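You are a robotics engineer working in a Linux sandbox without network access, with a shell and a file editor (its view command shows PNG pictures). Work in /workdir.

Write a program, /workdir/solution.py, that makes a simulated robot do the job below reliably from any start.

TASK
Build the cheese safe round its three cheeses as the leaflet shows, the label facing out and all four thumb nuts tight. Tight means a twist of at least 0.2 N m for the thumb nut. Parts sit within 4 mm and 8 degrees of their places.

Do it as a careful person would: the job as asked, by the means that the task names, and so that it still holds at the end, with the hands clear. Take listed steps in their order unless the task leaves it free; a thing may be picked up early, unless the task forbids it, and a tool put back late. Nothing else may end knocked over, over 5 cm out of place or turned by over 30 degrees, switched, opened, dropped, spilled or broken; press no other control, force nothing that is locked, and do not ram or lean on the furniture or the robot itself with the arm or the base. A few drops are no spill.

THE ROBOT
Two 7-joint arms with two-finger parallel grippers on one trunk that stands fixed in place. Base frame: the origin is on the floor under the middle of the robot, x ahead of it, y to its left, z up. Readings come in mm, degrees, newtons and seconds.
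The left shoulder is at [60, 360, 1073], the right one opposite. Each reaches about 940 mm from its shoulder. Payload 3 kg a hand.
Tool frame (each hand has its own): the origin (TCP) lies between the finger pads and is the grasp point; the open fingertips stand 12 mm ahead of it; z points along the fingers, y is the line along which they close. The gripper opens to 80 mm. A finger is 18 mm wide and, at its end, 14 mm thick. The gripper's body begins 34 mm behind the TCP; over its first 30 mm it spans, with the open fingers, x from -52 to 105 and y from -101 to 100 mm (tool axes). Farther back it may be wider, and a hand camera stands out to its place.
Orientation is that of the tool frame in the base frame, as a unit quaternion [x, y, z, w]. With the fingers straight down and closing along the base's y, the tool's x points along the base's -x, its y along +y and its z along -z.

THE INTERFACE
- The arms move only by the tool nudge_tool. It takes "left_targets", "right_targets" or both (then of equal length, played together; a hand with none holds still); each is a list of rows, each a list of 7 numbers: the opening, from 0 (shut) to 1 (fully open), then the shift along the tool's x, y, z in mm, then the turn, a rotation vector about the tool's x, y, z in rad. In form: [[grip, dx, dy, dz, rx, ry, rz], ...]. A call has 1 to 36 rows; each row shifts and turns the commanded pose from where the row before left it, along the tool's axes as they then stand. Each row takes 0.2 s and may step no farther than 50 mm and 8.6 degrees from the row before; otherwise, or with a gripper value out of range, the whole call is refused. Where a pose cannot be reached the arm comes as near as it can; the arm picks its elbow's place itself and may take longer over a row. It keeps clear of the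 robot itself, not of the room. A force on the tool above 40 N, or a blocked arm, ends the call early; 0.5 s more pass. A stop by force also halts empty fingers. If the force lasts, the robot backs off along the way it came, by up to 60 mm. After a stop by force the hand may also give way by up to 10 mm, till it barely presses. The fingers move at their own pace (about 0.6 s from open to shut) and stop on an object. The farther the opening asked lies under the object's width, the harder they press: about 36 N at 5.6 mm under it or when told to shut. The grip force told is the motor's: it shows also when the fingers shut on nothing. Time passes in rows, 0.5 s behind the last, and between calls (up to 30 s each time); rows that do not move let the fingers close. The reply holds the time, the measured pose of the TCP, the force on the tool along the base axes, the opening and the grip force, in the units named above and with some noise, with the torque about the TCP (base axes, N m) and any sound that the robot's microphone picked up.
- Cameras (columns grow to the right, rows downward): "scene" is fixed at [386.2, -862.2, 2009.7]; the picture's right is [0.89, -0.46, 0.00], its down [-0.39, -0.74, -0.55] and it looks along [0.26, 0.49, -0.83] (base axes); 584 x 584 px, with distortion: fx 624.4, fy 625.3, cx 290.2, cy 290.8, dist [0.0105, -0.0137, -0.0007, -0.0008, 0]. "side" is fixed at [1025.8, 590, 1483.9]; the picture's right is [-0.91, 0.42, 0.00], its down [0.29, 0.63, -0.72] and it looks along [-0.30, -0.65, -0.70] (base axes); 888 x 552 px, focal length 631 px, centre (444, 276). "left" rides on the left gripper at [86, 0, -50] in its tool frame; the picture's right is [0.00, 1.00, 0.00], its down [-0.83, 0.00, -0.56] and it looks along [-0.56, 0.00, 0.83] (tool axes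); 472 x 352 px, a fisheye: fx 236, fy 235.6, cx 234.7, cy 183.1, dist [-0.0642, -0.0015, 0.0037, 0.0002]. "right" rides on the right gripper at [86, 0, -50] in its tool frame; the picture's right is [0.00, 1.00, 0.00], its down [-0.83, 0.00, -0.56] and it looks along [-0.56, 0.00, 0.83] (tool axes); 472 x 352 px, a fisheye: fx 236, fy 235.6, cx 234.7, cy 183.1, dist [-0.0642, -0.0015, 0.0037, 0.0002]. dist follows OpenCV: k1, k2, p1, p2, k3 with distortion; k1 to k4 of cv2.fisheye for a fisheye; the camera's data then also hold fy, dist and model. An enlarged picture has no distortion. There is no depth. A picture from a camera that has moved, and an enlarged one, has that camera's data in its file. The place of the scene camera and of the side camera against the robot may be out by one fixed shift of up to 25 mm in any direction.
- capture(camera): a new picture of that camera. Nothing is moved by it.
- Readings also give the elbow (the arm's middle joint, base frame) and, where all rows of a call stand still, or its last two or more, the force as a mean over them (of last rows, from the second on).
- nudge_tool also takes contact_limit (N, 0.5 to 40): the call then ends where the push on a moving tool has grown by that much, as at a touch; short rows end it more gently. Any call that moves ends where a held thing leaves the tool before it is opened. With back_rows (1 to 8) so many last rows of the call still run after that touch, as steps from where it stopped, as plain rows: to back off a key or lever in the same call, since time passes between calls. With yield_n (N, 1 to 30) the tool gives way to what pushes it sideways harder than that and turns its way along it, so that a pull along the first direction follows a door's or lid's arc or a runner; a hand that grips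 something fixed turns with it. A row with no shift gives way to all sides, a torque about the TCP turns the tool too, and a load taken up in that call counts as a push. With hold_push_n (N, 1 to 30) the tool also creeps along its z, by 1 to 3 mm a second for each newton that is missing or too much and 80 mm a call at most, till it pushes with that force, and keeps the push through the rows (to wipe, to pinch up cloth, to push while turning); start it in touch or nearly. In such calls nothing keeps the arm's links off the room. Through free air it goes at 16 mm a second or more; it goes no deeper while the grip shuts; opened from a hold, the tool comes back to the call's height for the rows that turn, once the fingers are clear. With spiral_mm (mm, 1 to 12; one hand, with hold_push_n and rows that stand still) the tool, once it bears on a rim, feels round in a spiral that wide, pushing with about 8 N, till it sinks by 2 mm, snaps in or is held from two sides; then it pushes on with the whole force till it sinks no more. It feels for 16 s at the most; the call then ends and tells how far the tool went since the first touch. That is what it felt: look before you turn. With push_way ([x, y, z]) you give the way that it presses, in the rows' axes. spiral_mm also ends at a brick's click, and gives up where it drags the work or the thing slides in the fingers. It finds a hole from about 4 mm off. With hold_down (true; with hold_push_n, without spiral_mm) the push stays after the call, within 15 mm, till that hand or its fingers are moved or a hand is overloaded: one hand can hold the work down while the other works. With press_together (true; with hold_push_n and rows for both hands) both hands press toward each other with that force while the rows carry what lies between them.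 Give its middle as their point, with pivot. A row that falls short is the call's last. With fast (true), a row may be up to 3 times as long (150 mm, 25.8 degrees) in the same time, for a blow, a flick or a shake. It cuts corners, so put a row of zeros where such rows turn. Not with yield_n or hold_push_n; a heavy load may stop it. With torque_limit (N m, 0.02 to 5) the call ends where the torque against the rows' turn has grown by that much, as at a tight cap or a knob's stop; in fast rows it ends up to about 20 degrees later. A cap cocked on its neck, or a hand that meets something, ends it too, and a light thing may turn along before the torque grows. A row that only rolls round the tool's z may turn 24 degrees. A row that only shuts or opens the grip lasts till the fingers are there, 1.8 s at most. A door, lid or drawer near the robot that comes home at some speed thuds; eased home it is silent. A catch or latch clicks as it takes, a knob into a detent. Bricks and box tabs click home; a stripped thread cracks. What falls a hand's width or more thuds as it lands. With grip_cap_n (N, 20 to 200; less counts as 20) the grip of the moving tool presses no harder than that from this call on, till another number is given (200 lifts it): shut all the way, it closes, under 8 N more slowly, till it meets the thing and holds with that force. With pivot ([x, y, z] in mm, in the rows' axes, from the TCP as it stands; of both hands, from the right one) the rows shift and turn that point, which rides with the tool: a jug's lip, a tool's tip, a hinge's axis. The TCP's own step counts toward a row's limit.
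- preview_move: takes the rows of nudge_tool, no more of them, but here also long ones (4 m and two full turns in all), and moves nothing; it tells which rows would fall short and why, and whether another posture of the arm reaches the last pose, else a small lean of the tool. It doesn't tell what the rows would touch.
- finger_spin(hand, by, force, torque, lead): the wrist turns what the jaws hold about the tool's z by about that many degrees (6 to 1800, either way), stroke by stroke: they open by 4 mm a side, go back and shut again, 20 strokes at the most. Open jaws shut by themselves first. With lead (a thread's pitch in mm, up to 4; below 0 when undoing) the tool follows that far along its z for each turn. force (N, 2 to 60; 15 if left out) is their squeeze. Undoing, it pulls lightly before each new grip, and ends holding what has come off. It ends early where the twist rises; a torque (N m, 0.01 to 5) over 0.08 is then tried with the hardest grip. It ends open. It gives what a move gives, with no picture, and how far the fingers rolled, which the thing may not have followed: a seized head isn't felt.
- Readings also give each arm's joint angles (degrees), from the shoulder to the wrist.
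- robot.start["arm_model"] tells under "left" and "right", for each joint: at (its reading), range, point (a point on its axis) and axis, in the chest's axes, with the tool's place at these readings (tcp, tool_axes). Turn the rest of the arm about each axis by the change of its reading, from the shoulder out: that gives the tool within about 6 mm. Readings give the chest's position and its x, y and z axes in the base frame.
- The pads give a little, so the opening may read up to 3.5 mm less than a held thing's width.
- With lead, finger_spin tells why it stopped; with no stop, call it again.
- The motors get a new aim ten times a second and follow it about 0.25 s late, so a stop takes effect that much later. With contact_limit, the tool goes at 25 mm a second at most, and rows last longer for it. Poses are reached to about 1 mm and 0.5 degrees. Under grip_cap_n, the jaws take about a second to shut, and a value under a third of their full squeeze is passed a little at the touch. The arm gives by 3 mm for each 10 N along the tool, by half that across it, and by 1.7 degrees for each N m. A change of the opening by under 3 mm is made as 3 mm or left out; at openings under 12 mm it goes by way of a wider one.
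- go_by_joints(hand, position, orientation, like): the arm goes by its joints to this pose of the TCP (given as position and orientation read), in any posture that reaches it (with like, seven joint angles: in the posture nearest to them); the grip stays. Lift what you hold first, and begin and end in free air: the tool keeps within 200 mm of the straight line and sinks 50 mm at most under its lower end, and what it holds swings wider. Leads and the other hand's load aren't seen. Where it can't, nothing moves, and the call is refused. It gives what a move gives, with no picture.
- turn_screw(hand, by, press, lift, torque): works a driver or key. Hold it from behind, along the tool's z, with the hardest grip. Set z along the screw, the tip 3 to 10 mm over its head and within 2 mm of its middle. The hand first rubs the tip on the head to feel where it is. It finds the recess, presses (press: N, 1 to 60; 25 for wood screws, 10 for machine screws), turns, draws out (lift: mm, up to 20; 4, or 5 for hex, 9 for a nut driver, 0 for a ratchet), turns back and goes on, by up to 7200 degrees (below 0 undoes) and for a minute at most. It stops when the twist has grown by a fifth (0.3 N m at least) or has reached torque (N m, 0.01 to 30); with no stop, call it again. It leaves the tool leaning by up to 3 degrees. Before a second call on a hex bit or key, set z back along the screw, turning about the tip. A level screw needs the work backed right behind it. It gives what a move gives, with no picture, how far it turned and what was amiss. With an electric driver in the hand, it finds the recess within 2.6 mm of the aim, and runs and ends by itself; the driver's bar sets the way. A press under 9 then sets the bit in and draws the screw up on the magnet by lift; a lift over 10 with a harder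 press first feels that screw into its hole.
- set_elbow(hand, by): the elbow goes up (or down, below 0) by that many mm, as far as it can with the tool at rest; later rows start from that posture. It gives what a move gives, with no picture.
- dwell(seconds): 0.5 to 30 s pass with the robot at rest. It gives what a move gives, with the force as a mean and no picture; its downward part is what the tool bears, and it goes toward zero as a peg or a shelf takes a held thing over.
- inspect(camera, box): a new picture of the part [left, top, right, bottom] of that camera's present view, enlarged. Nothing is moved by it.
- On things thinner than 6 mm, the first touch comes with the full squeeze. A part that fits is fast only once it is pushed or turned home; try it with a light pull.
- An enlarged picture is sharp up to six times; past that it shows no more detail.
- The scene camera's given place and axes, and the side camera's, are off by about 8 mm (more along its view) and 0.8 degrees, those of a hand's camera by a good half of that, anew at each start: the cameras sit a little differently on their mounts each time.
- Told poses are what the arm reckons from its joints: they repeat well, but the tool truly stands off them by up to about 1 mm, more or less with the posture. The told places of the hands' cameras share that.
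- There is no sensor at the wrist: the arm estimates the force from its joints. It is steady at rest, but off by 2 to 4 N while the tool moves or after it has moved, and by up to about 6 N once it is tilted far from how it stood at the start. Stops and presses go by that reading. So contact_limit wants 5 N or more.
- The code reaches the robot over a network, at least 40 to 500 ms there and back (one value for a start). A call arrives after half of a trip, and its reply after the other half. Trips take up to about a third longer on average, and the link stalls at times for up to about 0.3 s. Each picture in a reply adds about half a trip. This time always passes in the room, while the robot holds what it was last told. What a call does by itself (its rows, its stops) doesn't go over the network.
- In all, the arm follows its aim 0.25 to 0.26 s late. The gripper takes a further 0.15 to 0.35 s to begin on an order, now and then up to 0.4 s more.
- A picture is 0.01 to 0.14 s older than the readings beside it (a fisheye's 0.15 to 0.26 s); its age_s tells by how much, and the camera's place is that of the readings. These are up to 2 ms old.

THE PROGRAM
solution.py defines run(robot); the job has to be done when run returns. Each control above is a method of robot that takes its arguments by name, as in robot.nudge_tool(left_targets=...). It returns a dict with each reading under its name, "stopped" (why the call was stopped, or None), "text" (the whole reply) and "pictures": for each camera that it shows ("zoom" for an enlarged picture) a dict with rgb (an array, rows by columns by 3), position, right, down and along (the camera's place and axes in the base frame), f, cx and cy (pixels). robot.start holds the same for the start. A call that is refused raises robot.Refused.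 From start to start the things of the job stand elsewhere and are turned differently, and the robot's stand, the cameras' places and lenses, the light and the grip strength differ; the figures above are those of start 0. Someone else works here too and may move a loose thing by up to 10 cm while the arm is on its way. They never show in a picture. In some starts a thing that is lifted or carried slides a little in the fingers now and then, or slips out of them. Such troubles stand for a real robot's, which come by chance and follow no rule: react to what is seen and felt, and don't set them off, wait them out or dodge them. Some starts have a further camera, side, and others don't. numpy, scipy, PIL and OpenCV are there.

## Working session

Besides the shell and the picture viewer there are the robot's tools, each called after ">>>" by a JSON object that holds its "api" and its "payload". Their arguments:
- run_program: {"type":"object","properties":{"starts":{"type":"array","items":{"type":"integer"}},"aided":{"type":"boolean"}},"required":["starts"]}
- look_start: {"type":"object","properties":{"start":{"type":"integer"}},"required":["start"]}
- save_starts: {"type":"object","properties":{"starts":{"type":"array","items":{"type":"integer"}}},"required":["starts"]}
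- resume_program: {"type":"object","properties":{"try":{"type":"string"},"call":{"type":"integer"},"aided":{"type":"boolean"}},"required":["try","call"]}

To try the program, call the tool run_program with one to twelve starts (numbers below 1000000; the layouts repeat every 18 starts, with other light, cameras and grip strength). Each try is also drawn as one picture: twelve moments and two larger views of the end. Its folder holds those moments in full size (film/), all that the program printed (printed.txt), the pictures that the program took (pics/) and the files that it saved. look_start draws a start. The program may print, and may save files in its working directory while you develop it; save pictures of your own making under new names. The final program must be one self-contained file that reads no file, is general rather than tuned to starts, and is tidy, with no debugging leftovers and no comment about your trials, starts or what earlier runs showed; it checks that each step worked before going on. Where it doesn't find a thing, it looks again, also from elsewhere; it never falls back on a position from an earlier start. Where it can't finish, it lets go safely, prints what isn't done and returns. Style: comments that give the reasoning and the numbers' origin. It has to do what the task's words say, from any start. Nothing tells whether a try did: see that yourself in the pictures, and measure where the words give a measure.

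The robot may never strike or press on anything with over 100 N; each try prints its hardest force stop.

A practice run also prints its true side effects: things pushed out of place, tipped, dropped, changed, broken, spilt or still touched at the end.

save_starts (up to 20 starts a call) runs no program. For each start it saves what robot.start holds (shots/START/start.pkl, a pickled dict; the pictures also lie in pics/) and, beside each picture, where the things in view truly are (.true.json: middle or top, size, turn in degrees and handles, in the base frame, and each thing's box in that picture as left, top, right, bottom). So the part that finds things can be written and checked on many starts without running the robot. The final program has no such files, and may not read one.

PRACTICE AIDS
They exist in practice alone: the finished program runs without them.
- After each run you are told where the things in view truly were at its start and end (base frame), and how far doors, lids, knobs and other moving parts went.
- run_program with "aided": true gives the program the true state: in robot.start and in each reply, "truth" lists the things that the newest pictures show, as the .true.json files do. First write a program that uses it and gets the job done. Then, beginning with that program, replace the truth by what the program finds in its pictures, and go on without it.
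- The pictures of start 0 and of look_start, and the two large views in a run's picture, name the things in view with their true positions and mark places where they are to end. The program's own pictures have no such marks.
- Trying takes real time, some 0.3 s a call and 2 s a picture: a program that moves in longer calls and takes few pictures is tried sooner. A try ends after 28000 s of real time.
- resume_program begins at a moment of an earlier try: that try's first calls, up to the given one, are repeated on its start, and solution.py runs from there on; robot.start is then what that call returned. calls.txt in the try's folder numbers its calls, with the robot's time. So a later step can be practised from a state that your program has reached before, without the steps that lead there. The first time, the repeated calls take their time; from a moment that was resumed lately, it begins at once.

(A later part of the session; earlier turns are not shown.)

>>> {"api": "run_program", "payload": {"starts": [38,39,40,41,42,43,44,45,46,47,48,49]}}

```text
start 38: the program ran to its end; ended at 443 s after 264 calls; force stops 0; side effects: none; picture: runs/018_start38/film.png
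truly, at the start (base frame, mm): cheese safe base middle [817.0, -90.0, 823.0], turned -93.0 degrees; grooved post middle [682.0, 125.0, 805.0], turned -95.0 degrees; grooved post middle [719.0, 208.0, 805.0], turned 103.0 degrees; grooved post middle [605.0, 259.0, 805.0], turned 19.0 degrees; grooved post middle [773.0, 374.0, 805.0], turned 141.0 degrees; slatted rack middle [644.0, -400.0, 754.0], turned -90.0 degrees; goat cheese middle [621.0, -164.0, 763.0], turned -96.0 degrees; ashed cheese middle [613.0, -239.0, 772.0], turned -96.0 degrees; washed cheese middle [629.0, -90.0, 766.0], turned -96.0 degrees; long gauze panel middle [881.0, 273.0, 810.0], turned -25.0 degrees; short gauze panel middle [859.0, 226.0, 810.0], turned -25.0 degrees; short gauze panel middle [838.0, 178.0, 810.0], turned -25.0 degrees; labelled gauze panel middle [814.0, 126.0, 810.0], turned -25.0 degrees; cheese safe roof middle [839.0, -368.0, 757.0], turned -74.0 degrees; thumb nut middle [612.0, -1.0, 749.0], turned -82.0 degrees; thumb nut middle [594.0, 101.0, 749.0], turned -92.0 degrees
truly, at the end (base frame, mm): cheese safe base middle [681.0, -420.0, 823.0], turned -90.0 degrees; grooved post middle [751.0, -515.0, 819.0], turned 90.0 degrees; grooved post middle [751.0, -325.0, 819.0], turned 178.0 degrees; grooved post middle [611.0, -516.0, 819.0], turned 0.0 degrees; grooved post middle [612.0, -325.0, 819.0], turned -91.0 degrees; slatted rack middle [680.0, -421.0, 768.0], turned -90.0 degrees; goat cheese middle [682.0, -368.0, 780.0], turned -91.0 degrees; ashed cheese middle [682.0, -420.0, 789.0], turned -90.0 degrees; washed cheese middle [681.0, -473.0, 783.0], turned -91.0 degrees; long gauze panel middle [844.0, -347.0, 754.0], turned -112.0 degrees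; short gauze panel middle [859.0, 224.0, 810.0], turned -25.0 degrees; short gauze panel middle [837.0, 177.0, 810.0], turned -25.0 degrees; labelled gauze panel middle [813.0, 125.0, 810.0], turned -25.0 degrees; cheese safe roof middle [681.0, -690.0, 757.0], turned -180.0 degrees; thumb nut middle [612.0, -1.0, 749.0], turned -82.0 degrees; thumb nut middle [594.0, 101.0, 749.0], turned -92.0 degrees
0 look round 17; 1 clear the roof out of the way 34; 2 bring the base within reach 0; 3 rack 23; 4 slide the base to the work place 15; 5 goat cheese 20; 6 ashed cheese 21; 7 washed cheese 22; 8 post 1 38; 9 post 2 52; 10 post 3 57; 11 post 4 58; Starting the step again: the held thing left the tool (injected).

FAILED long panel Failure('the long panel can be neither taken nor slid where it is')

start 39: the program ran to its end; ended at 856 s after 421 calls; force stops 1, the hardest at 40 N; side effects: none; picture: runs/018_start39/film.png
truly, at the start (base frame, mm): cheese safe base middle [839.0, -75.0, 823.0], turned -70.0 degrees; grooved post middle [593.0, 106.0, 805.0], turned -66.0 degrees; grooved post middle [704.0, 159.0, 805.0], turned 63.0 degrees; grooved post middle [590.0, 171.0, 805.0], turned -11.0 degrees; grooved post middle [675.0, 240.0, 805.0], turned 156.0 degrees; slatted rack middle [659.0, -440.0, 754.0], turned -94.0 degrees; goat cheese middle [619.0, -204.0, 763.0], turned -96.0 degrees; ashed cheese middle [611.0, -279.0, 772.0], turned -96.0 degrees; washed cheese middle [626.0, -130.0, 766.0], turned -96.0 degrees; long gauze panel middle [833.0, 321.0, 810.0], turned 4.0 degrees; short gauze panel middle [837.0, 269.0, 810.0], turned 4.0 degrees; short gauze panel middle [841.0, 217.0, 810.0], turned 4.0 degrees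; labelled gauze panel middle [845.0, 160.0, 810.0], turned 4.0 degrees; cheese safe roof middle [851.0, -442.0, 757.0], turned -104.0 degrees; thumb nut middle [604.0, 0.0, 749.0], turned -58.0 degrees; thumb nut middle [593.0, -51.0, 749.0], turned -67.0 degrees
truly, at the end (base frame, mm): cheese safe base middle [672.0, -459.0, 823.0], turned -90.0 degrees; grooved post middle [742.0, -555.0, 819.0], turned 90.0 degrees; grooved post middle [601.0, -555.0, 819.0], turned 0.0 degrees; grooved post middle [742.0, -365.0, 819.0], turned 179.0 degrees; grooved post middle [603.0, -365.0, 819.0], turned -91.0 degrees; slatted rack middle [671.0, -460.0, 768.0], turned -90.0 degrees; goat cheese middle [672.0, -409.0, 780.0], turned -90.0 degrees; ashed cheese middle [673.0, -458.0, 789.0], turned -90.0 degrees; washed cheese middle [672.0, -513.0, 783.0], turned -90.0 degrees; long gauze panel middle [742.0, -459.0, 822.0], turned -90.0 degrees; short gauze panel middle [836.0, 269.0, 810.0], turned -175.0 degrees; short gauze panel middle [841.0, 217.0, 810.0], turned 4.0 degrees; labelled gauze panel middle [845.0, 160.0, 810.0], turned 4.0 degrees; cheese safe roof middle [680.0, -690.0, 757.0], turned 180.0 degrees; thumb nut middle [716.0, -153.0, 749.0], turned -34.0 degrees; thumb nut middle [751.0, -199.0, 749.0], turned -98.0 degrees
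0 look round 24; 1 clear the roof out of the way 36; 2 bring the base within reach 19; 3 rack 31; 4 slide the base to the work place 20; 5 goat cheese 24; 6 ashed cheese 23; 7 washed cheese 29; 8 post 1 45; 9 post 2 51; 10 post 3 65; 11 post 4 69; 12 long panel 84; Starting the step again: the held thing left the tool (injected).
The left arm keeps its posture.
Starting the step again: left hand out of reach, approached as far as the arm can.
Starting the step again: left hand out of reach, approached as far as the arm can.
Starting the step again: left hand out of reach, approached as far as the arm can.
Starting the step again: left hand out of reach, approached as far as the arm can.
Starting the step again: left hand out of reach, approached as far as the arm can.
Starting the step again: left hand out of reach, approached as far as the arm can.
Starting the step again: left hand out of reach, approached as far as the arm can.

FAILED short panel Failure('it went wrong eight times')

start 40: the program ran to its end; ended at 628 s after 335 calls; force stops 0; side effects: none; picture: runs/018_start40/film.png
truly, at the start (base frame, mm): cheese safe base middle [819.0, -106.0, 823.0], turned -85.0 degrees; grooved post middle [667.0, 81.0, 805.0], turned -71.0 degrees; grooved post middle [643.0, 143.0, 805.0], turned 111.0 degrees; grooved post middle [595.0, 253.0, 805.0], turned -18.0 degrees; grooved post middle [603.0, 200.0, 805.0], turned 175.0 degrees; slatted rack middle [632.0, -469.0, 754.0], turned -81.0 degrees; goat cheese middle [655.0, -180.0, 763.0], turned -93.0 degrees; ashed cheese middle [651.0, -255.0, 772.0], turned -93.0 degrees; washed cheese middle [660.0, -105.0, 766.0], turned -93.0 degrees; long gauze panel middle [799.0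, 309.0, 810.0], turned 32.0 degrees; short gauze panel middle [827.0, 265.0, 810.0], turned 32.0 degrees; short gauze panel middle [855.0, 221.0, 810.0], turned 32.0 degrees; labelled gauze panel middle [885.0, 172.0, 810.0], turned 32.0 degrees; cheese safe roof middle [845.0, -432.0, 757.0], turned -73.0 degrees; thumb nut middle [624.0, -1.0, 749.0], turned -89.0 degrees; thumb nut middle [589.0, 94.0, 749.0], turned -68.0 degrees
truly, at the end (base frame, mm): cheese safe base middle [674.0, -445.0, 823.0], turned -91.0 degrees; grooved post middle [742.0, -541.0, 819.0], turned 89.0 degrees; grooved post middle [745.0, -351.0, 819.0], turned 177.0 degrees; grooved post middle [606.0, -348.0, 819.0], turned -91.0 degrees; grooved post middle [602.0, -539.0, 819.0], turned -1.0 degrees; slatted rack middle [673.0, -446.0, 768.0], turned -91.0 degrees; goat cheese middle [676.0, -394.0, 780.0], turned -92.0 degrees; ashed cheese middle [675.0, -444.0, 789.0], turned -90.0 degrees; washed cheese middle [674.0, -499.0, 783.0], turned -91.0 degrees; long gauze panel middle [840.0, -364.0, 753.0], turned -102.0 degrees; short gauze panel middle [826.0, 266.0, 810.0], turned 32.0 degrees; short gauze panel middle [854.0, 222.0, 810.0], turned 32.0 degrees; labelled gauze panel middle [885.0, 174.0, 810.0], turned 32.0 degrees; cheese safe roof middle [680.0, -689.0, 757.0], turned 180.0 degrees; thumb nut middle [624.0, -1.0, 749.0], turned -89.0 degrees; thumb nut middle [589.0, 94.0, 749.0], turned -68.0 degrees
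0 look round 19; 1 clear the roof out of the way 36; 2 bring the base within reach 0; 3 rack 31; 4 slide the base to the work place 17; 5 goat cheese 24; Starting the step again: stopped in row 4 (right hand): the held thing left the tool; the commanded pose is now the measured one.
6 ashed cheese 77; 7 washed cheese 25; Starting the step again: stopped in row 2 (right hand): the held thing left the tool; the commanded pose is now the measured one.
8 post 1 92; 9 post 2 63; Starting the step again: stopped in row 29 (right hand): the held thing left the tool; the commanded pose is now the measured one.
10 post 3 103; 11 post 4 58; Starting the step again: the held thing left the tool (injected).

FAILED long panel Failure('the long panel can be neither taken nor slid where it is')

start 41: the program ran to its end; ended at 1611 s after 797 calls; force stops 0; side effects: safe nut on the floor; picture: runs/018_start41/film.png
truly, at the start (base frame, mm): cheese safe base middle [812.0, -137.0, 823.0], turned -98.0 degrees; grooved post middle [653.0, 123.0, 805.0], turned -115.0 degrees; grooved post middle [687.0, 187.0, 805.0], turned 81.0 degrees; grooved post middle [738.0, 275.0, 805.0], turned 11.0 degrees; grooved post middle [741.0, 352.0, 805.0], turned -152.0 degrees; slatted rack middle [648.0, -477.0, 754.0], turned -103.0 degrees; goat cheese middle [631.0, -170.0, 763.0], turned -95.0 degrees; ashed cheese middle [624.0, -245.0, 772.0], turned -95.0 degrees; washed cheese middle [638.0, -95.0, 766.0], turned -95.0 degrees; long gauze panel middle [850.0, 229.0, 810.0], turned 25.0 degrees; short gauze panel middle [872.0, 182.0, 810.0], turned 25.0 degrees; short gauze panel middle [894.0, 135.0, 810.0], turned 25.0 degrees; labelled gauze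 panel middle [918.0, 82.0, 810.0], turned 25.0 degrees; cheese safe roof middle [845.0, -411.0, 757.0], turned -85.0 degrees; thumb nut middle [622.0, -15.0, 749.0], turned -64.0 degrees; thumb nut middle [735.0, 132.0, 749.0], turned -107.0 degrees
truly, at the end (base frame, mm): cheese safe base middle [676.0, -427.0, 823.0], turned -89.0 degrees; grooved post middle [746.0, -522.0, 819.0], turned 90.0 degrees; grooved post middle [744.0, -331.0, 819.0], turned 179.0 degrees; grooved post middle [606.0, -523.0, 819.0], turned 0.0 degrees; grooved post middle [604.0, -333.0, 819.0], turned -89.0 degrees; slatted rack middle [675.0, -428.0, 768.0], turned -89.0 degrees; goat cheese middle [675.0, -375.0, 780.0], turned -90.0 degrees; ashed cheese middle [675.0, -426.0, 789.0], turned -90.0 degrees; washed cheese middle [676.0, -480.0, 783.0], turned -90.0 degrees; long gauze panel middle [745.0, -427.0, 822.0], turned -89.0 degrees; short gauze panel middle [675.0, -523.0, 822.0], turned -179.0 degrees; short gauze panel middle [673.0, -332.0, 822.0], turned -179.0 degrees; labelled gauze panel middle [600.0, -429.0, 822.0], turned -89.0 degrees; cheese safe roof middle [679.0, -689.0, 757.0], turned 0.0 degrees; thumb nut middle [801.0, -262.0, 749.0], turned -64.0 degrees; thumb nut middle [277.0, 842.0, 13.0], turned -52.0 degrees
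0 look round 20; Starting the step again: stopped in row 1 (right hand): the held thing left the tool; the commanded pose is now the measured one.
1 clear the roof out of the way 83; 2 bring the base within reach 0; 3 rack 32; 4 slide the base to the work place 17; 5 goat cheese 26; 6 ashed cheese 25; 7 washed cheese 25; 8 post 1 46; 9 post 2 65; Starting the step again: the post has left the fingers.
10 post 3 114; Starting the step again: stopped in row 6 (left hand): the held thing left the tool; the commanded pose is now the measured one.
11 post 4 143; 12 long panel 70; Starting the step again: the held thing left the tool (injected).
13 short panel 325; 14 short panel 73; Starting the step again: the held thing left the tool (injected).
Starting the step again: the nut isn't where it was.
The left arm keeps its posture.
15 labelled panel 542; DONE 1611

start 42: the program ran to its end; ended at 919 s after 506 calls; force stops 0; side effects: none; picture: runs/018_start42/film.png
truly, at the start (base frame, mm): cheese safe base middle [824.0, -131.0, 823.0], turned -87.0 degrees; grooved post middle [712.0, 135.0, 805.0], turned -74.0 degrees; grooved post middle [691.0, 53.0, 805.0], turned 99.0 degrees; grooved post middle [635.0, 211.0, 805.0], turned -34.0 degrees; grooved post middle [701.0, 199.0, 805.0], turned 171.0 degrees; slatted rack middle [628.0, -454.0, 754.0], turned -93.0 degrees; goat cheese middle [616.0, -191.0, 763.0], turned -85.0 degrees; ashed cheese middle [623.0, -266.0, 772.0], turned -85.0 degrees; washed cheese middle [610.0, -117.0, 766.0], turned -85.0 degrees; long gauze panel middle [817.0, 318.0, 810.0], turned 17.0 degrees; short gauze panel middle [832.0, 269.0, 810.0], turned 17.0 degrees; short gauze panel middle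 [847.0, 219.0, 810.0], turned 17.0 degrees; labelled gauze panel middle [864.0, 164.0, 810.0], turned 17.0 degrees; cheese safe roof middle [813.0, -411.0, 757.0], turned -92.0 degrees; thumb nut middle [610.0, -42.0, 749.0], turned -96.0 degrees; thumb nut middle [604.0, 111.0, 749.0], turned -70.0 degrees
truly, at the end (base frame, mm): cheese safe base middle [677.0, -451.0, 823.0], turned -93.0 degrees; grooved post middle [752.0, -359.0, 819.0], turned 177.0 degrees; grooved post middle [742.0, -550.0, 819.0], turned 87.0 degrees; grooved post middle [611.0, -353.0, 819.0], turned -93.0 degrees; grooved post middle [603.0, -542.0, 819.0], turned -3.0 degrees; slatted rack middle [676.0, -452.0, 768.0], turned -93.0 degrees; goat cheese middle [681.0, -398.0, 780.0], turned -93.0 degrees; ashed cheese middle [676.0, -451.0, 789.0], turned -93.0 degrees; washed cheese middle [675.0, -504.0, 783.0], turned -93.0 degrees; long gauze panel middle [814.0, 318.0, 810.0], turned -163.0 degrees; short gauze panel middle [832.0, 269.0, 810.0], turned 17.0 degrees; short gauze panel middle [847.0, 219.0, 810.0], turned 17.0 degrees; labelled gauze panel middle [864.0, 164.0, 810.0], turned 17.0 degrees; cheese safe roof middle [679.0, -690.0, 757.0], turned -180.0 degrees; thumb nut middle [618.0, -251.0, 757.0], turned -125.0 degrees; thumb nut middle [609.0, -171.0, 757.0], turned -100.0 degrees
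0 look round 18; Starting the step again: stopped in row 9 (right hand): the held thing left the tool; the commanded pose is now the measured one.
Starting the step again: the roof isn't where it was.
Starting the step again: stopped in row 10 (right hand): the held thing left the tool; the commanded pose is now the measured one.
1 clear the roof out of the way 144; 2 bring the base within reach 0; 3 rack 38; 4 slide the base to the work place 16; 5 goat cheese 22; 6 ashed cheese 28; 7 washed cheese 29; 8 post 1 34; 9 post 2 51; 10 post 3 57; Starting the step again: stopped in row 8 (left hand): the held thing left the tool; the commanded pose is now the measured one.
Starting the step again: stopped in row 16 (right hand): the held thing left the tool; the commanded pose is now the measured one.
11 post 4 149; Starting the step again: the held thing left the tool (injected).
Starting the step again: stopped in row 8 (left hand): the held thing left the tool; the commanded pose is now the measured one.
The left arm keeps its posture.

FAILED long panel Refused('row 18 steps farther than a row can; nothing moved')

start 43: the program ran to its end; ended at 605 s after 310 calls; force stops 0; side effects: none; picture: runs/018_start43/film.png
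truly, at the start (base frame, mm): cheese safe base middle [831.0, -126.0, 823.0], turned -101.0 degrees; grooved post middle [713.0, 174.0, 805.0], turned -86.0 degrees; grooved post middle [649.0, 151.0, 805.0], turned 59.0 degrees; grooved post middle [591.0, 162.0, 805.0], turned 6.0 degrees; grooved post middle [643.0, 203.0, 805.0], turned -177.0 degrees; slatted rack middle [643.0, -426.0, 754.0], turned -103.0 degrees; goat cheese middle [638.0, -188.0, 763.0], turned -96.0 degrees; ashed cheese middle [630.0, -262.0, 772.0], turned -96.0 degrees; washed cheese middle [645.0, -113.0, 766.0], turned -96.0 degrees; long gauze panel middle [804.0, 275.0, 810.0], turned 0.0 degrees; short gauze panel middle [804.0, 223.0, 810.0], turned 0.0 degrees; short gauze panel middle [804.0, 171.0, 810.0], turned 0.0 degrees; labelled gauze panel middle [804.0, 114.0, 810.0], turned 0.0 degrees; cheese safe roof middle [837.0, -430.0, 757.0], turned -89.0 degrees; thumb nut middle [585.0, -22.0, 749.0], turned -75.0 degrees; thumb nut middle [595.0, 83.0, 749.0], turned -104.0 degrees
truly, at the end (base frame, mm): cheese safe base middle [673.0, -445.0, 823.0], turned -91.0 degrees; grooved post middle [601.0, -538.0, 819.0], turned -2.0 degrees; grooved post middle [741.0, -542.0, 819.0], turned 89.0 degrees; grooved post middle [745.0, -351.0, 819.0], turned 178.0 degrees; grooved post middle [605.0, -348.0, 819.0], turned -91.0 degrees; slatted rack middle [672.0, -446.0, 768.0], turned -91.0 degrees; goat cheese middle [673.0, -396.0, 780.0], turned -91.0 degrees; ashed cheese middle [673.0, -444.0, 789.0], turned -92.0 degrees; washed cheese middle [672.0, -499.0, 783.0], turned -92.0 degrees; long gauze panel middle [743.0, -447.0, 822.0], turned -91.0 degrees;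 short gauze panel middle [583.0, -223.0, 749.0], turned -122.0 degrees; short gauze panel middle [804.0, 171.0, 810.0], turned 0.0 degrees; labelled gauze panel middle [804.0, 114.0, 810.0], turned 0.0 degrees; cheese safe roof middle [679.0, -690.0, 757.0], turned -180.0 degrees; thumb nut middle [585.0, -22.0, 749.0], turned -75.0 degrees; thumb nut middle [595.0, 83.0, 749.0], turned -104.0 degrees
0 look round 20; 1 clear the roof out of the way 36; 2 bring the base within reach 0; 3 rack 26; 4 slide the base to the work place 17; 5 goat cheese 25; 6 ashed cheese 22; 7 washed cheese 27; 8 post 1 39; 9 post 2 40; 10 post 3 65; 11 post 4 60; 12 long panel 71; Starting the step again: the held thing left the tool (injected).

FAILED short panel Failure('the short panel can be neither taken nor slid where it is')

start 44: the program ran to its end; ended at 296 s after 144 calls; force stops 2, the hardest at 40 N; side effects: none; picture: runs/018_start44/film.png
truly, at the start (base frame, mm): cheese safe base middle [827.0, -99.0, 823.0], turned -71.0 degrees; grooved post middle [651.0, 107.0, 805.0], turned -83.0 degrees; grooved post middle [633.0, 183.0, 805.0], turned 66.0 degrees; grooved post middle [627.0, 242.0, 805.0], turned 12.0 degrees; grooved post middle [674.0, 325.0, 805.0], turned 151.0 degrees; slatted rack middle [655.0, -430.0, 754.0], turned -90.0 degrees; goat cheese middle [637.0, -212.0, 763.0], turned -86.0 degrees; ashed cheese middle [642.0, -287.0, 772.0], turned -86.0 degrees; washed cheese middle [632.0, -137.0, 766.0], turned -86.0 degrees; long gauze panel middle [855.0, 282.0, 810.0], turned -24.0 degrees; short gauze panel middle [834.0, 234.0, 810.0], turned -24.0 degrees; short gauze panel middle [812.0, 187.0, 810.0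], turned -24.0 degrees; labelled gauze panel middle [789.0, 134.0, 810.0], turned -24.0 degrees; cheese safe roof middle [819.0, -386.0, 757.0], turned -86.0 degrees; thumb nut middle [593.0, -20.0, 749.0], turned -83.0 degrees; thumb nut middle [597.0, 92.0, 749.0], turned -93.0 degrees
truly, at the end (base frame, mm): cheese safe base middle [691.0, -459.0, 823.0], turned -96.0 degrees; grooved post middle [651.0, 107.0, 805.0], turned -83.0 degrees; grooved post middle [633.0, 183.0, 805.0], turned 66.0 degrees; grooved post middle [627.0, 242.0, 805.0], turned 12.0 degrees; grooved post middle [674.0, 325.0, 805.0], turned 151.0 degrees; slatted rack middle [690.0, -459.0, 768.0], turned -96.0 degrees; goat cheese middle [638.0, -213.0, 763.0], turned -88.0 degrees; ashed cheese middle [642.0, -287.0, 772.0], turned -86.0 degrees; washed cheese middle [632.0, -137.0, 766.0], turned -86.0 degrees; long gauze panel middle [855.0, 282.0, 810.0], turned -24.0 degrees; short gauze panel middle [834.0, 234.0, 810.0], turned -24.0 degrees; short gauze panel middle [812.0, 187.0, 810.0], turned -24.0 degrees; labelled gauze panel middle [789.0, 134.0, 810.0], turned -24.0 degrees; cheese safe roof middle [681.0, -690.0, 757.0], turned 180.0 degrees; thumb nut middle [593.0, -20.0, 749.0], turned -83.0 degrees; thumb nut middle [597.0, 92.0, 749.0], turned -93.0 degrees
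0 look round 23; 1 clear the roof out of the way 39; 2 bring the base within reach 18; 3 rack 32; 4 slide the base to the work place 18; Starting the step again: the held thing left the tool (injected).
Starting the step again: the goat cheese isn't where it was.
Starting the step again: the right arm ended 22 mm and 5 degrees off its aim.
Starting the step again: the right arm ended 22 mm and 4 degrees off its aim.
Starting the step again: stopped in row 6 (right hand): the force on the tool passed its limit at 40 N (the readings are from after the stop); the commanded pose is now the measured one.
Starting the step again: stopped in row 6 (right hand): the force on the tool passed its limit at 40 N (the readings are from after the stop); the commanded pose is now the measured one.
Starting the step again: the right arm ended 22 mm and 5 degrees off its aim.
Starting the step again: the right arm ended 22 mm and 5 degrees off its aim.

FAILED goat cheese Failure('it went wrong eight times')

start 45: the program ran to its end; ended at 974 s after 526 calls; force stops 0; side effects: none; picture: runs/018_start45/film.png
truly, at the start (base frame, mm): cheese safe base middle [810.0, -119.0, 823.0], turned -98.0 degrees; grooved post middle [618.0, 139.0, 805.0], turned -91.0 degrees; grooved post middle [673.0, 153.0, 805.0], turned 86.0 degrees; grooved post middle [727.0, 292.0, 805.0], turned 28.0 degrees; grooved post middle [641.0, 232.0, 805.0], turned 156.0 degrees; slatted rack middle [643.0, -438.0, 754.0], turned -88.0 degrees; goat cheese middle [640.0, -212.0, 763.0], turned -91.0 degrees; ashed cheese middle [639.0, -287.0, 772.0], turned -91.0 degrees; washed cheese middle [642.0, -137.0, 766.0], turned -91.0 degrees; long gauze panel middle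 [822.0, 243.0, 810.0], turned 6.0 degrees; short gauze panel middle [828.0, 192.0, 810.0], turned 6.0 degrees; short gauze panel middle [833.0, 140.0, 810.0], turned 6.0 degrees; labelled gauze panel middle [839.0, 83.0, 810.0], turned 6.0 degrees; cheese safe roof middle [827.0, -438.0, 757.0], turned -91.0 degrees; thumb nut middle [626.0, -8.0, 749.0], turned -108.0 degrees; thumb nut middle [613.0, 90.0, 749.0], turned -89.0 degrees
truly, at the end (base frame, mm): cheese safe base middle [674.0, -459.0, 823.0], turned -90.0 degrees; grooved post middle [744.0, -553.0, 825.0], turned 82.0 degrees; grooved post middle [734.0, -283.0, 805.0], turned 156.0 degrees; grooved post middle [727.0, 292.0, 805.0], turned 28.0 degrees; grooved post middle [641.0, 232.0, 805.0], turned 156.0 degrees; slatted rack middle [673.0, -460.0, 768.0], turned -90.0 degrees; goat cheese middle [674.0, -407.0, 780.0], turned 114.0 degrees; ashed cheese middle [674.0, -459.0, 789.0], turned -74.0 degrees; washed cheese middle [674.0, -510.0, 783.0], turned -8.0 degrees; long gauze panel middle [822.0, 243.0, 810.0], turned 6.0 degrees; short gauze panel middle [828.0, 192.0, 810.0], turned 6.0 degrees; short gauze panel middle [833.0, 140.0, 810.0], turned 6.0 degrees; labelled gauze panel middle [839.0, 83.0, 810.0], turned 6.0 degrees; cheese safe roof middle [680.0, -690.0, 757.0], turned -180.0 degrees; thumb nut middle [626.0, -8.0, 749.0], turned -108.0 degrees; thumb nut middle [613.0, 90.0, 749.0], turned -89.0 degrees
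0 look round 16; 1 clear the roof out of the way 33; 2 bring the base within reach 0; Starting the step again: the rack has left the fingers.
3 rack 68; 4 slide the base to the work place 16; Starting the step again: the held thing left the tool (injected).
5 goat cheese 79; Starting the step again: the held thing left the tool (injected).
Starting the step again: the goat cheese doesn't sit right.
6 ashed cheese 197; Starting the step again: the held thing left the tool (injected).
7 washed cheese 86; Starting the step again: the held thing left the tool (injected).
Starting the step again: stopped in row 18 (right hand): the held thing left the tool; the commanded pose is now the measured one.
Starting the step again: stopped in row 18 (right hand): the held thing left the tool; the commanded pose is now the measured one.
Starting the step again: stopped in row 4 (right hand): the held thing left the tool; the commanded pose is now the measured one.
Starting the step again: the post sticks on its way down.
Starting the step again: the post sticks on its way down.
Starting the step again: the post sticks on its way down.
Starting the step again: the post sticks on its way down.

FAILED post 1 Failure('it went wrong eight times')

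start 46: the program ran to its end; ended at 707 s after 380 calls; force stops 0; side effects: none; picture: runs/018_start46/film.png
truly, at the start (base frame, mm): cheese safe base middle [840.0, -112.0, 823.0], turned -103.0 degrees; grooved post middle [600.0, 92.0, 805.0], turned -84.0 degrees; grooved post middle [658.0, 126.0, 805.0], turned 111.0 degrees; grooved post middle [629.0, 209.0, 805.0], turned -32.0 degrees; grooved post middle [581.0, 312.0, 805.0], turned 175.0 degrees; slatted rack middle [630.0, -471.0, 754.0], turned -102.0 degrees; goat cheese middle [650.0, -181.0, 763.0], turned -87.0 degrees; ashed cheese middle [654.0, -256.0, 772.0], turned -87.0 degrees; washed cheese middle [646.0, -106.0, 766.0], turned -87.0 degrees; long gauze panel middle [809.0, 296.0, 810.0], turned -1.0 degrees; short gauze panel middle [808.0, 244.0, 810.0], turned -1.0 degrees; short gauze panel middle [808.0, 192.0, 810.0], turned -1.0 degrees; labelled gauze panel middle [807.0, 134.0, 810.0], turned -1.0 degrees; cheese safe roof middle [825.0, -435.0, 757.0], turned -98.0 degrees; thumb nut middle [735.0, 80.0, 749.0], turned -73.0 degrees; thumb nut middle [593.0, 14.0, 749.0], turned -59.0 degrees
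truly, at the end (base frame, mm): cheese safe base middle [674.0, -435.0, 823.0], turned -88.0 degrees; grooved post middle [746.0, -528.0, 819.0], turned 92.0 degrees; grooved post middle [742.0, -338.0, 819.0], turned -178.0 degrees; grooved post middle [607.0, -531.0, 819.0], turned 2.0 degrees; grooved post middle [601.0, -342.0, 819.0], turned -88.0 degrees; slatted rack middle [673.0, -434.0, 768.0], turned -88.0 degrees; goat cheese middle [673.0, -384.0, 780.0], turned -88.0 degrees; ashed cheese middle [675.0, -435.0, 789.0], turned -88.0 degrees; washed cheese middle [676.0, -488.0, 783.0], turned -88.0 degrees; long gauze panel middle [809.0, 296.0, 810.0], turned -1.0 degrees; short gauze panel middle [808.0, 244.0, 810.0], turned -1.0 degrees; short gauze panel middle [808.0, 192.0, 810.0], turned -1.0 degrees; labelled gauze panel middle [807.0, 134.0, 810.0], turned -1.0 degrees; cheese safe roof middle [675.0, -435.0, 901.0], turned -88.0 degrees; thumb nut middle [735.0, 80.0, 749.0], turned -73.0 degrees; thumb nut middle [593.0, 14.0, 749.0], turned -59.0 degrees
0 look round 20; 1 clear the roof out of the way 35; 2 bring the base within reach 0; Starting the step again: the held thing left the tool (injected).
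3 rack 78; 4 slide the base to the work place 18; 5 goat cheese 22; 6 ashed cheese 25; 7 washed cheese 25; 8 post 1 41; 9 post 2 37; 10 post 3 57; 11 post 4 64; 16 roof 41; Starting the step again: the nut has left the fingers.
Starting the step again: the held thing left the tool (injected).
Starting the step again: the goat cheese doesn't sit right.

FAILED nut 1 Failure('no goat cheese can be taken where it is')

start 47: the program ran to its end; ended at 926 s after 481 calls; force stops 0; side effects: none; picture: runs/018_start47/film.png
truly, at the start (base frame, mm): cheese safe base middle [844.0, -112.0, 823.0], turned -99.0 degrees; grooved post middle [623.0, 128.0, 805.0], turned -59.0 degrees; grooved post middle [616.0, 184.0, 805.0], turned 120.0 degrees; grooved post middle [668.0, 234.0, 805.0], turned 31.0 degrees; grooved post middle [700.0, 347.0, 805.0], turned -164.0 degrees; slatted rack middle [649.0, -458.0, 754.0], turned -89.0 degrees; goat cheese middle [621.0, -176.0, 763.0], turned -95.0 degrees; ashed cheese middle [615.0, -251.0, 772.0], turned -95.0 degrees; washed cheese middle [627.0, -102.0, 766.0], turned -95.0 degrees; long gauze panel middle [871.0, 248.0, 810.0], turned -37.0 degrees; short gauze panel middle [840.0, 207.0, 810.0], turned -37.0 degrees; short gauze panel middle [809.0, 165.0, 810.0], turned -37.0 degrees; labelled gauze panel middle [774.0, 120.0, 810.0], turned -37.0 degrees; cheese safe roof middle [843.0, -446.0, 757.0], turned -96.0 degrees; thumb nut middle [588.0, -7.0, 749.0], turned -91.0 degrees; thumb nut middle [620.0, 47.0, 749.0], turned -69.0 degrees
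truly, at the end (base frame, mm): cheese safe base middle [681.0, -445.0, 823.0], turned -95.0 degrees; grooved post middle [743.0, -546.0, 819.0], turned 85.0 degrees; grooved post middle [604.0, -533.0, 819.0], turned 85.0 degrees; grooved post middle [620.0, -344.0, 819.0], turned -5.0 degrees; grooved post middle [759.0, -356.0, 819.0], turned 175.0 degrees; slatted rack middle [680.0, -446.0, 768.0], turned -95.0 degrees; goat cheese middle [686.0, -394.0, 780.0], turned -98.0 degrees; ashed cheese middle [683.0, -444.0, 789.0], turned -100.0 degrees; washed cheese middle [677.0, -498.0, 783.0], turned -95.0 degrees; long gauze panel middle [871.0, 248.0, 810.0], turned -37.0 degrees; short gauze panel middle [840.0, 207.0, 810.0], turned -37.0 degrees; short gauze panel middle [809.0, 165.0, 810.0], turned -37.0 degrees; labelled gauze panel middle [774.0, 120.0, 810.0], turned -37.0 degrees; cheese safe roof middle [679.0, -690.0, 757.0], turned -180.0 degrees; thumb nut middle [588.0, -7.0, 749.0], turned -91.0 degrees; thumb nut middle [620.0, 47.0, 749.0], turned -69.0 degrees
0 look round 17; 1 clear the roof out of the way 73; Starting the step again: right hand out of reach, approached as far as the arm can.
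2 bring the base within reach 58; 3 rack 29; 4 slide the base to the work place 15; 5 goat cheese 20; 6 ashed cheese 23; 7 washed cheese 22; 8 post 1 39; Starting the step again: the held thing left the tool (injected).
Starting the step again: the held thing left the tool (injected).
9 post 2 153; 10 post 3 133; 11 post 4 170; Starting the step again: the long panel isn't where it was.

FAILED long panel Failure("the long panel can't be taken where it is")

start 48: the program ran to its end; ended at 1397 s after 671 calls; force stops 0; side effects: none; picture: runs/018_start48/film.png
truly, at the start (base frame, mm): cheese safe base middle [827.0, -116.0, 823.0], turned -80.0 degrees; grooved post middle [692.0, 130.0, 805.0], turned -106.0 degrees; grooved post middle [645.0, 185.0, 805.0], turned 78.0 degrees; grooved post middle [603.0, 247.0, 805.0], turned -17.0 degrees; grooved post middle [668.0, 281.0, 805.0], turned 180.0 degrees; slatted rack middle [638.0, -461.0, 754.0], turned -96.0 degrees; goat cheese middle [618.0, -194.0, 763.0], turned -92.0 degrees; ashed cheese middle [616.0, -269.0, 772.0], turned -92.0 degrees; washed cheese middle [621.0, -119.0, 766.0], turned -92.0 degrees; long gauze panel middle [785.0, 218.0, 810.0], turned 2.0 degrees; short gauze panel middle [787.0, 167.0, 810.0], turned 2.0 degrees; short gauze panel middle [789.0, 115.0, 810.0], turned 2.0 degrees; labelled gauze panel middle [791.0, 57.0, 810.0], turned 2.0 degrees; cheese safe roof middle [859.0, -415.0, 757.0], turned -97.0 degrees; thumb nut middle [615.0, -9.0, 749.0], turned -99.0 degrees; thumb nut middle [621.0, 130.0, 749.0], turned -96.0 degrees
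truly, at the end (base frame, mm): cheese safe base middle [683.0, -455.0, 823.0], turned -98.0 degrees; grooved post middle [739.0, -560.0, 819.0], turned 81.0 degrees; grooved post middle [766.0, -371.0, 819.0], turned 171.0 degrees; grooved post middle [599.0, -540.0, 819.0], turned -8.0 degrees; grooved post middle [627.0, -350.0, 819.0], turned -99.0 degrees; slatted rack middle [682.0, -456.0, 768.0], turned -98.0 degrees; goat cheese middle [690.0, -405.0, 780.0], turned -99.0 degrees; ashed cheese middle [683.0, -454.0, 789.0], turned -98.0 degrees; washed cheese middle [676.0, -508.0, 783.0], turned -94.0 degrees; long gauze panel middle [753.0, -465.0, 822.0], turned -98.0 degrees; short gauze panel middle [669.0, -550.0, 822.0], turned 172.0 degrees; short gauze panel middle [697.0, -360.0, 822.0], turned 172.0 degrees; labelled gauze panel middle [607.0, -445.0, 822.0], turned -98.0 degrees; cheese safe roof middle [683.0, -455.0, 901.0], turned -98.0 degrees; thumb nut middle [738.0, -559.0, 903.0], turned 25.0 degrees; thumb nut middle [627.0, -351.0, 903.0], turned -10.0 degrees
0 look round 18; 1 clear the roof out of the way 33; 2 bring the base within reach 15; 3 rack 28; 4 slide the base to the work place 21; 5 goat cheese 21; 6 ashed cheese 23; 7 washed cheese 22; 8 post 1 67; 9 post 2 54; 10 post 3 62; 11 post 4 51; The left arm keeps its posture.
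12 long panel 72; 13 short panel 73; Starting the step again: stopped in row 18 (right hand): the held thing left the tool; the commanded pose is now the measured one.
14 short panel 276; 15 labelled panel 60; 16 roof 33; 17 nut 1 117; 18 nut 2 118; 19 nut 3 114; 20 nut 4 111; DONE 1397

start 49: the program ran to its end; ended at 144 s after 83 calls; force stops 0; side effects: none; picture: runs/018_start49/film.png
truly, at the start (base frame, mm): cheese safe base middle [836.0, -78.0, 823.0], turned -96.0 degrees; grooved post middle [632.0, 123.0, 805.0], turned -81.0 degrees; grooved post middle [622.0, 169.0, 805.0], turned 104.0 degrees; grooved post middle [625.0, 239.0, 805.0], turned -4.0 degrees; grooved post middle [672.0, 317.0, 805.0], turned 176.0 degrees; slatted rack middle [659.0, -440.0, 754.0], turned -97.0 degrees; goat cheese middle [623.0, -211.0, 763.0], turned -92.0 degrees; ashed cheese middle [621.0, -286.0, 772.0], turned -92.0 degrees; washed cheese middle [625.0, -136.0, 766.0], turned -92.0 degrees; long gauze panel middle [793.0, 323.0, 810.0], turned 8.0 degrees; short gauze panel middle [800.0, 272.0, 810.0], turned 8.0 degrees; short gauze panel middle [807.0, 220.0, 810.0], turned 8.0 degrees; labelled gauze panel middle [814.0, 163.0, 810.0], turned 8.0 degrees; cheese safe roof middle [876.0, -413.0, 757.0], turned -90.0 degrees; thumb nut middle [598.0, -14.0, 749.0], turned -105.0 degrees; thumb nut middle [610.0, 56.0, 749.0], turned -120.0 degrees
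truly, at the end (base frame, mm): cheese safe base middle [836.0, -78.0, 823.0], turned -96.0 degrees; grooved post middle [632.0, 123.0, 805.0], turned -81.0 degrees; grooved post middle [622.0, 169.0, 805.0], turned 104.0 degrees; grooved post middle [625.0, 239.0, 805.0], turned -4.0 degrees; grooved post middle [672.0, 317.0, 805.0], turned 176.0 degrees; slatted rack middle [659.0, -440.0, 754.0], turned -97.0 degrees; goat cheese middle [623.0, -211.0, 763.0], turned -92.0 degrees; ashed cheese middle [621.0, -286.0, 772.0], turned -92.0 degrees; washed cheese middle [625.0, -136.0, 766.0], turned -92.0 degrees; long gauze panel middle [793.0, 323.0, 810.0], turned 8.0 degrees; short gauze panel middle [800.0, 272.0, 810.0], turned 8.0 degrees; short gauze panel middle [807.0, 220.0, 810.0], turned 8.0 degrees; labelled gauze panel middle [814.0, 163.0, 810.0], turned 8.0 degrees; cheese safe roof middle [872.0, -413.0, 757.0], turned -90.0 degrees; thumb nut middle [598.0, -14.0, 749.0], turned -105.0 degrees; thumb nut middle [610.0, 56.0, 749.0], turned -120.0 degrees
0 look round 17; Starting the step again: the fingers stopped at 18 mm, not on the roof.
Starting the step again: the fingers stopped at 18 mm, not on the roof.
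Starting the step again: the fingers stopped at 18 mm, not on the roof.
Starting the step again: the fingers stopped at 18 mm, not on the roof.
Starting the step again: the fingers stopped at 19 mm, not on the roof.
Starting the step again: the fingers stopped at 18 mm, not on the roof.
Starting the step again: the fingers stopped at 18 mm, not on the roof.
Starting the step again: the fingers stopped at 18 mm, not on the roof.

FAILED clear the roof out of the way Failure('it went wrong eight times')
```

```bash
cd /workdir/runs; cat ../dev/lg; ../dev/lg 018_start49 1 1 220 | head -40
```

```text
#!/bin/bash
# lg RUN from to [width]
awk "/===== $2 /{p=1} /===== $3 /{p=0} p" /workdir/runs/$1/log.txt | grep '^\[' | sed 's/{.contact_limit.: \([0-9]*\).0}/CL\1/; s/stopped nudge_tool.*as was asked.*/STOP/; s/ M\[[^]]*\]//g; s/  */ /g' | cut -c1-${4:-150}
```

```bash
cd /workdir/runs; ../dev/lg 018_start44 5 5 200 | head -120
```

```text
(no output)
```

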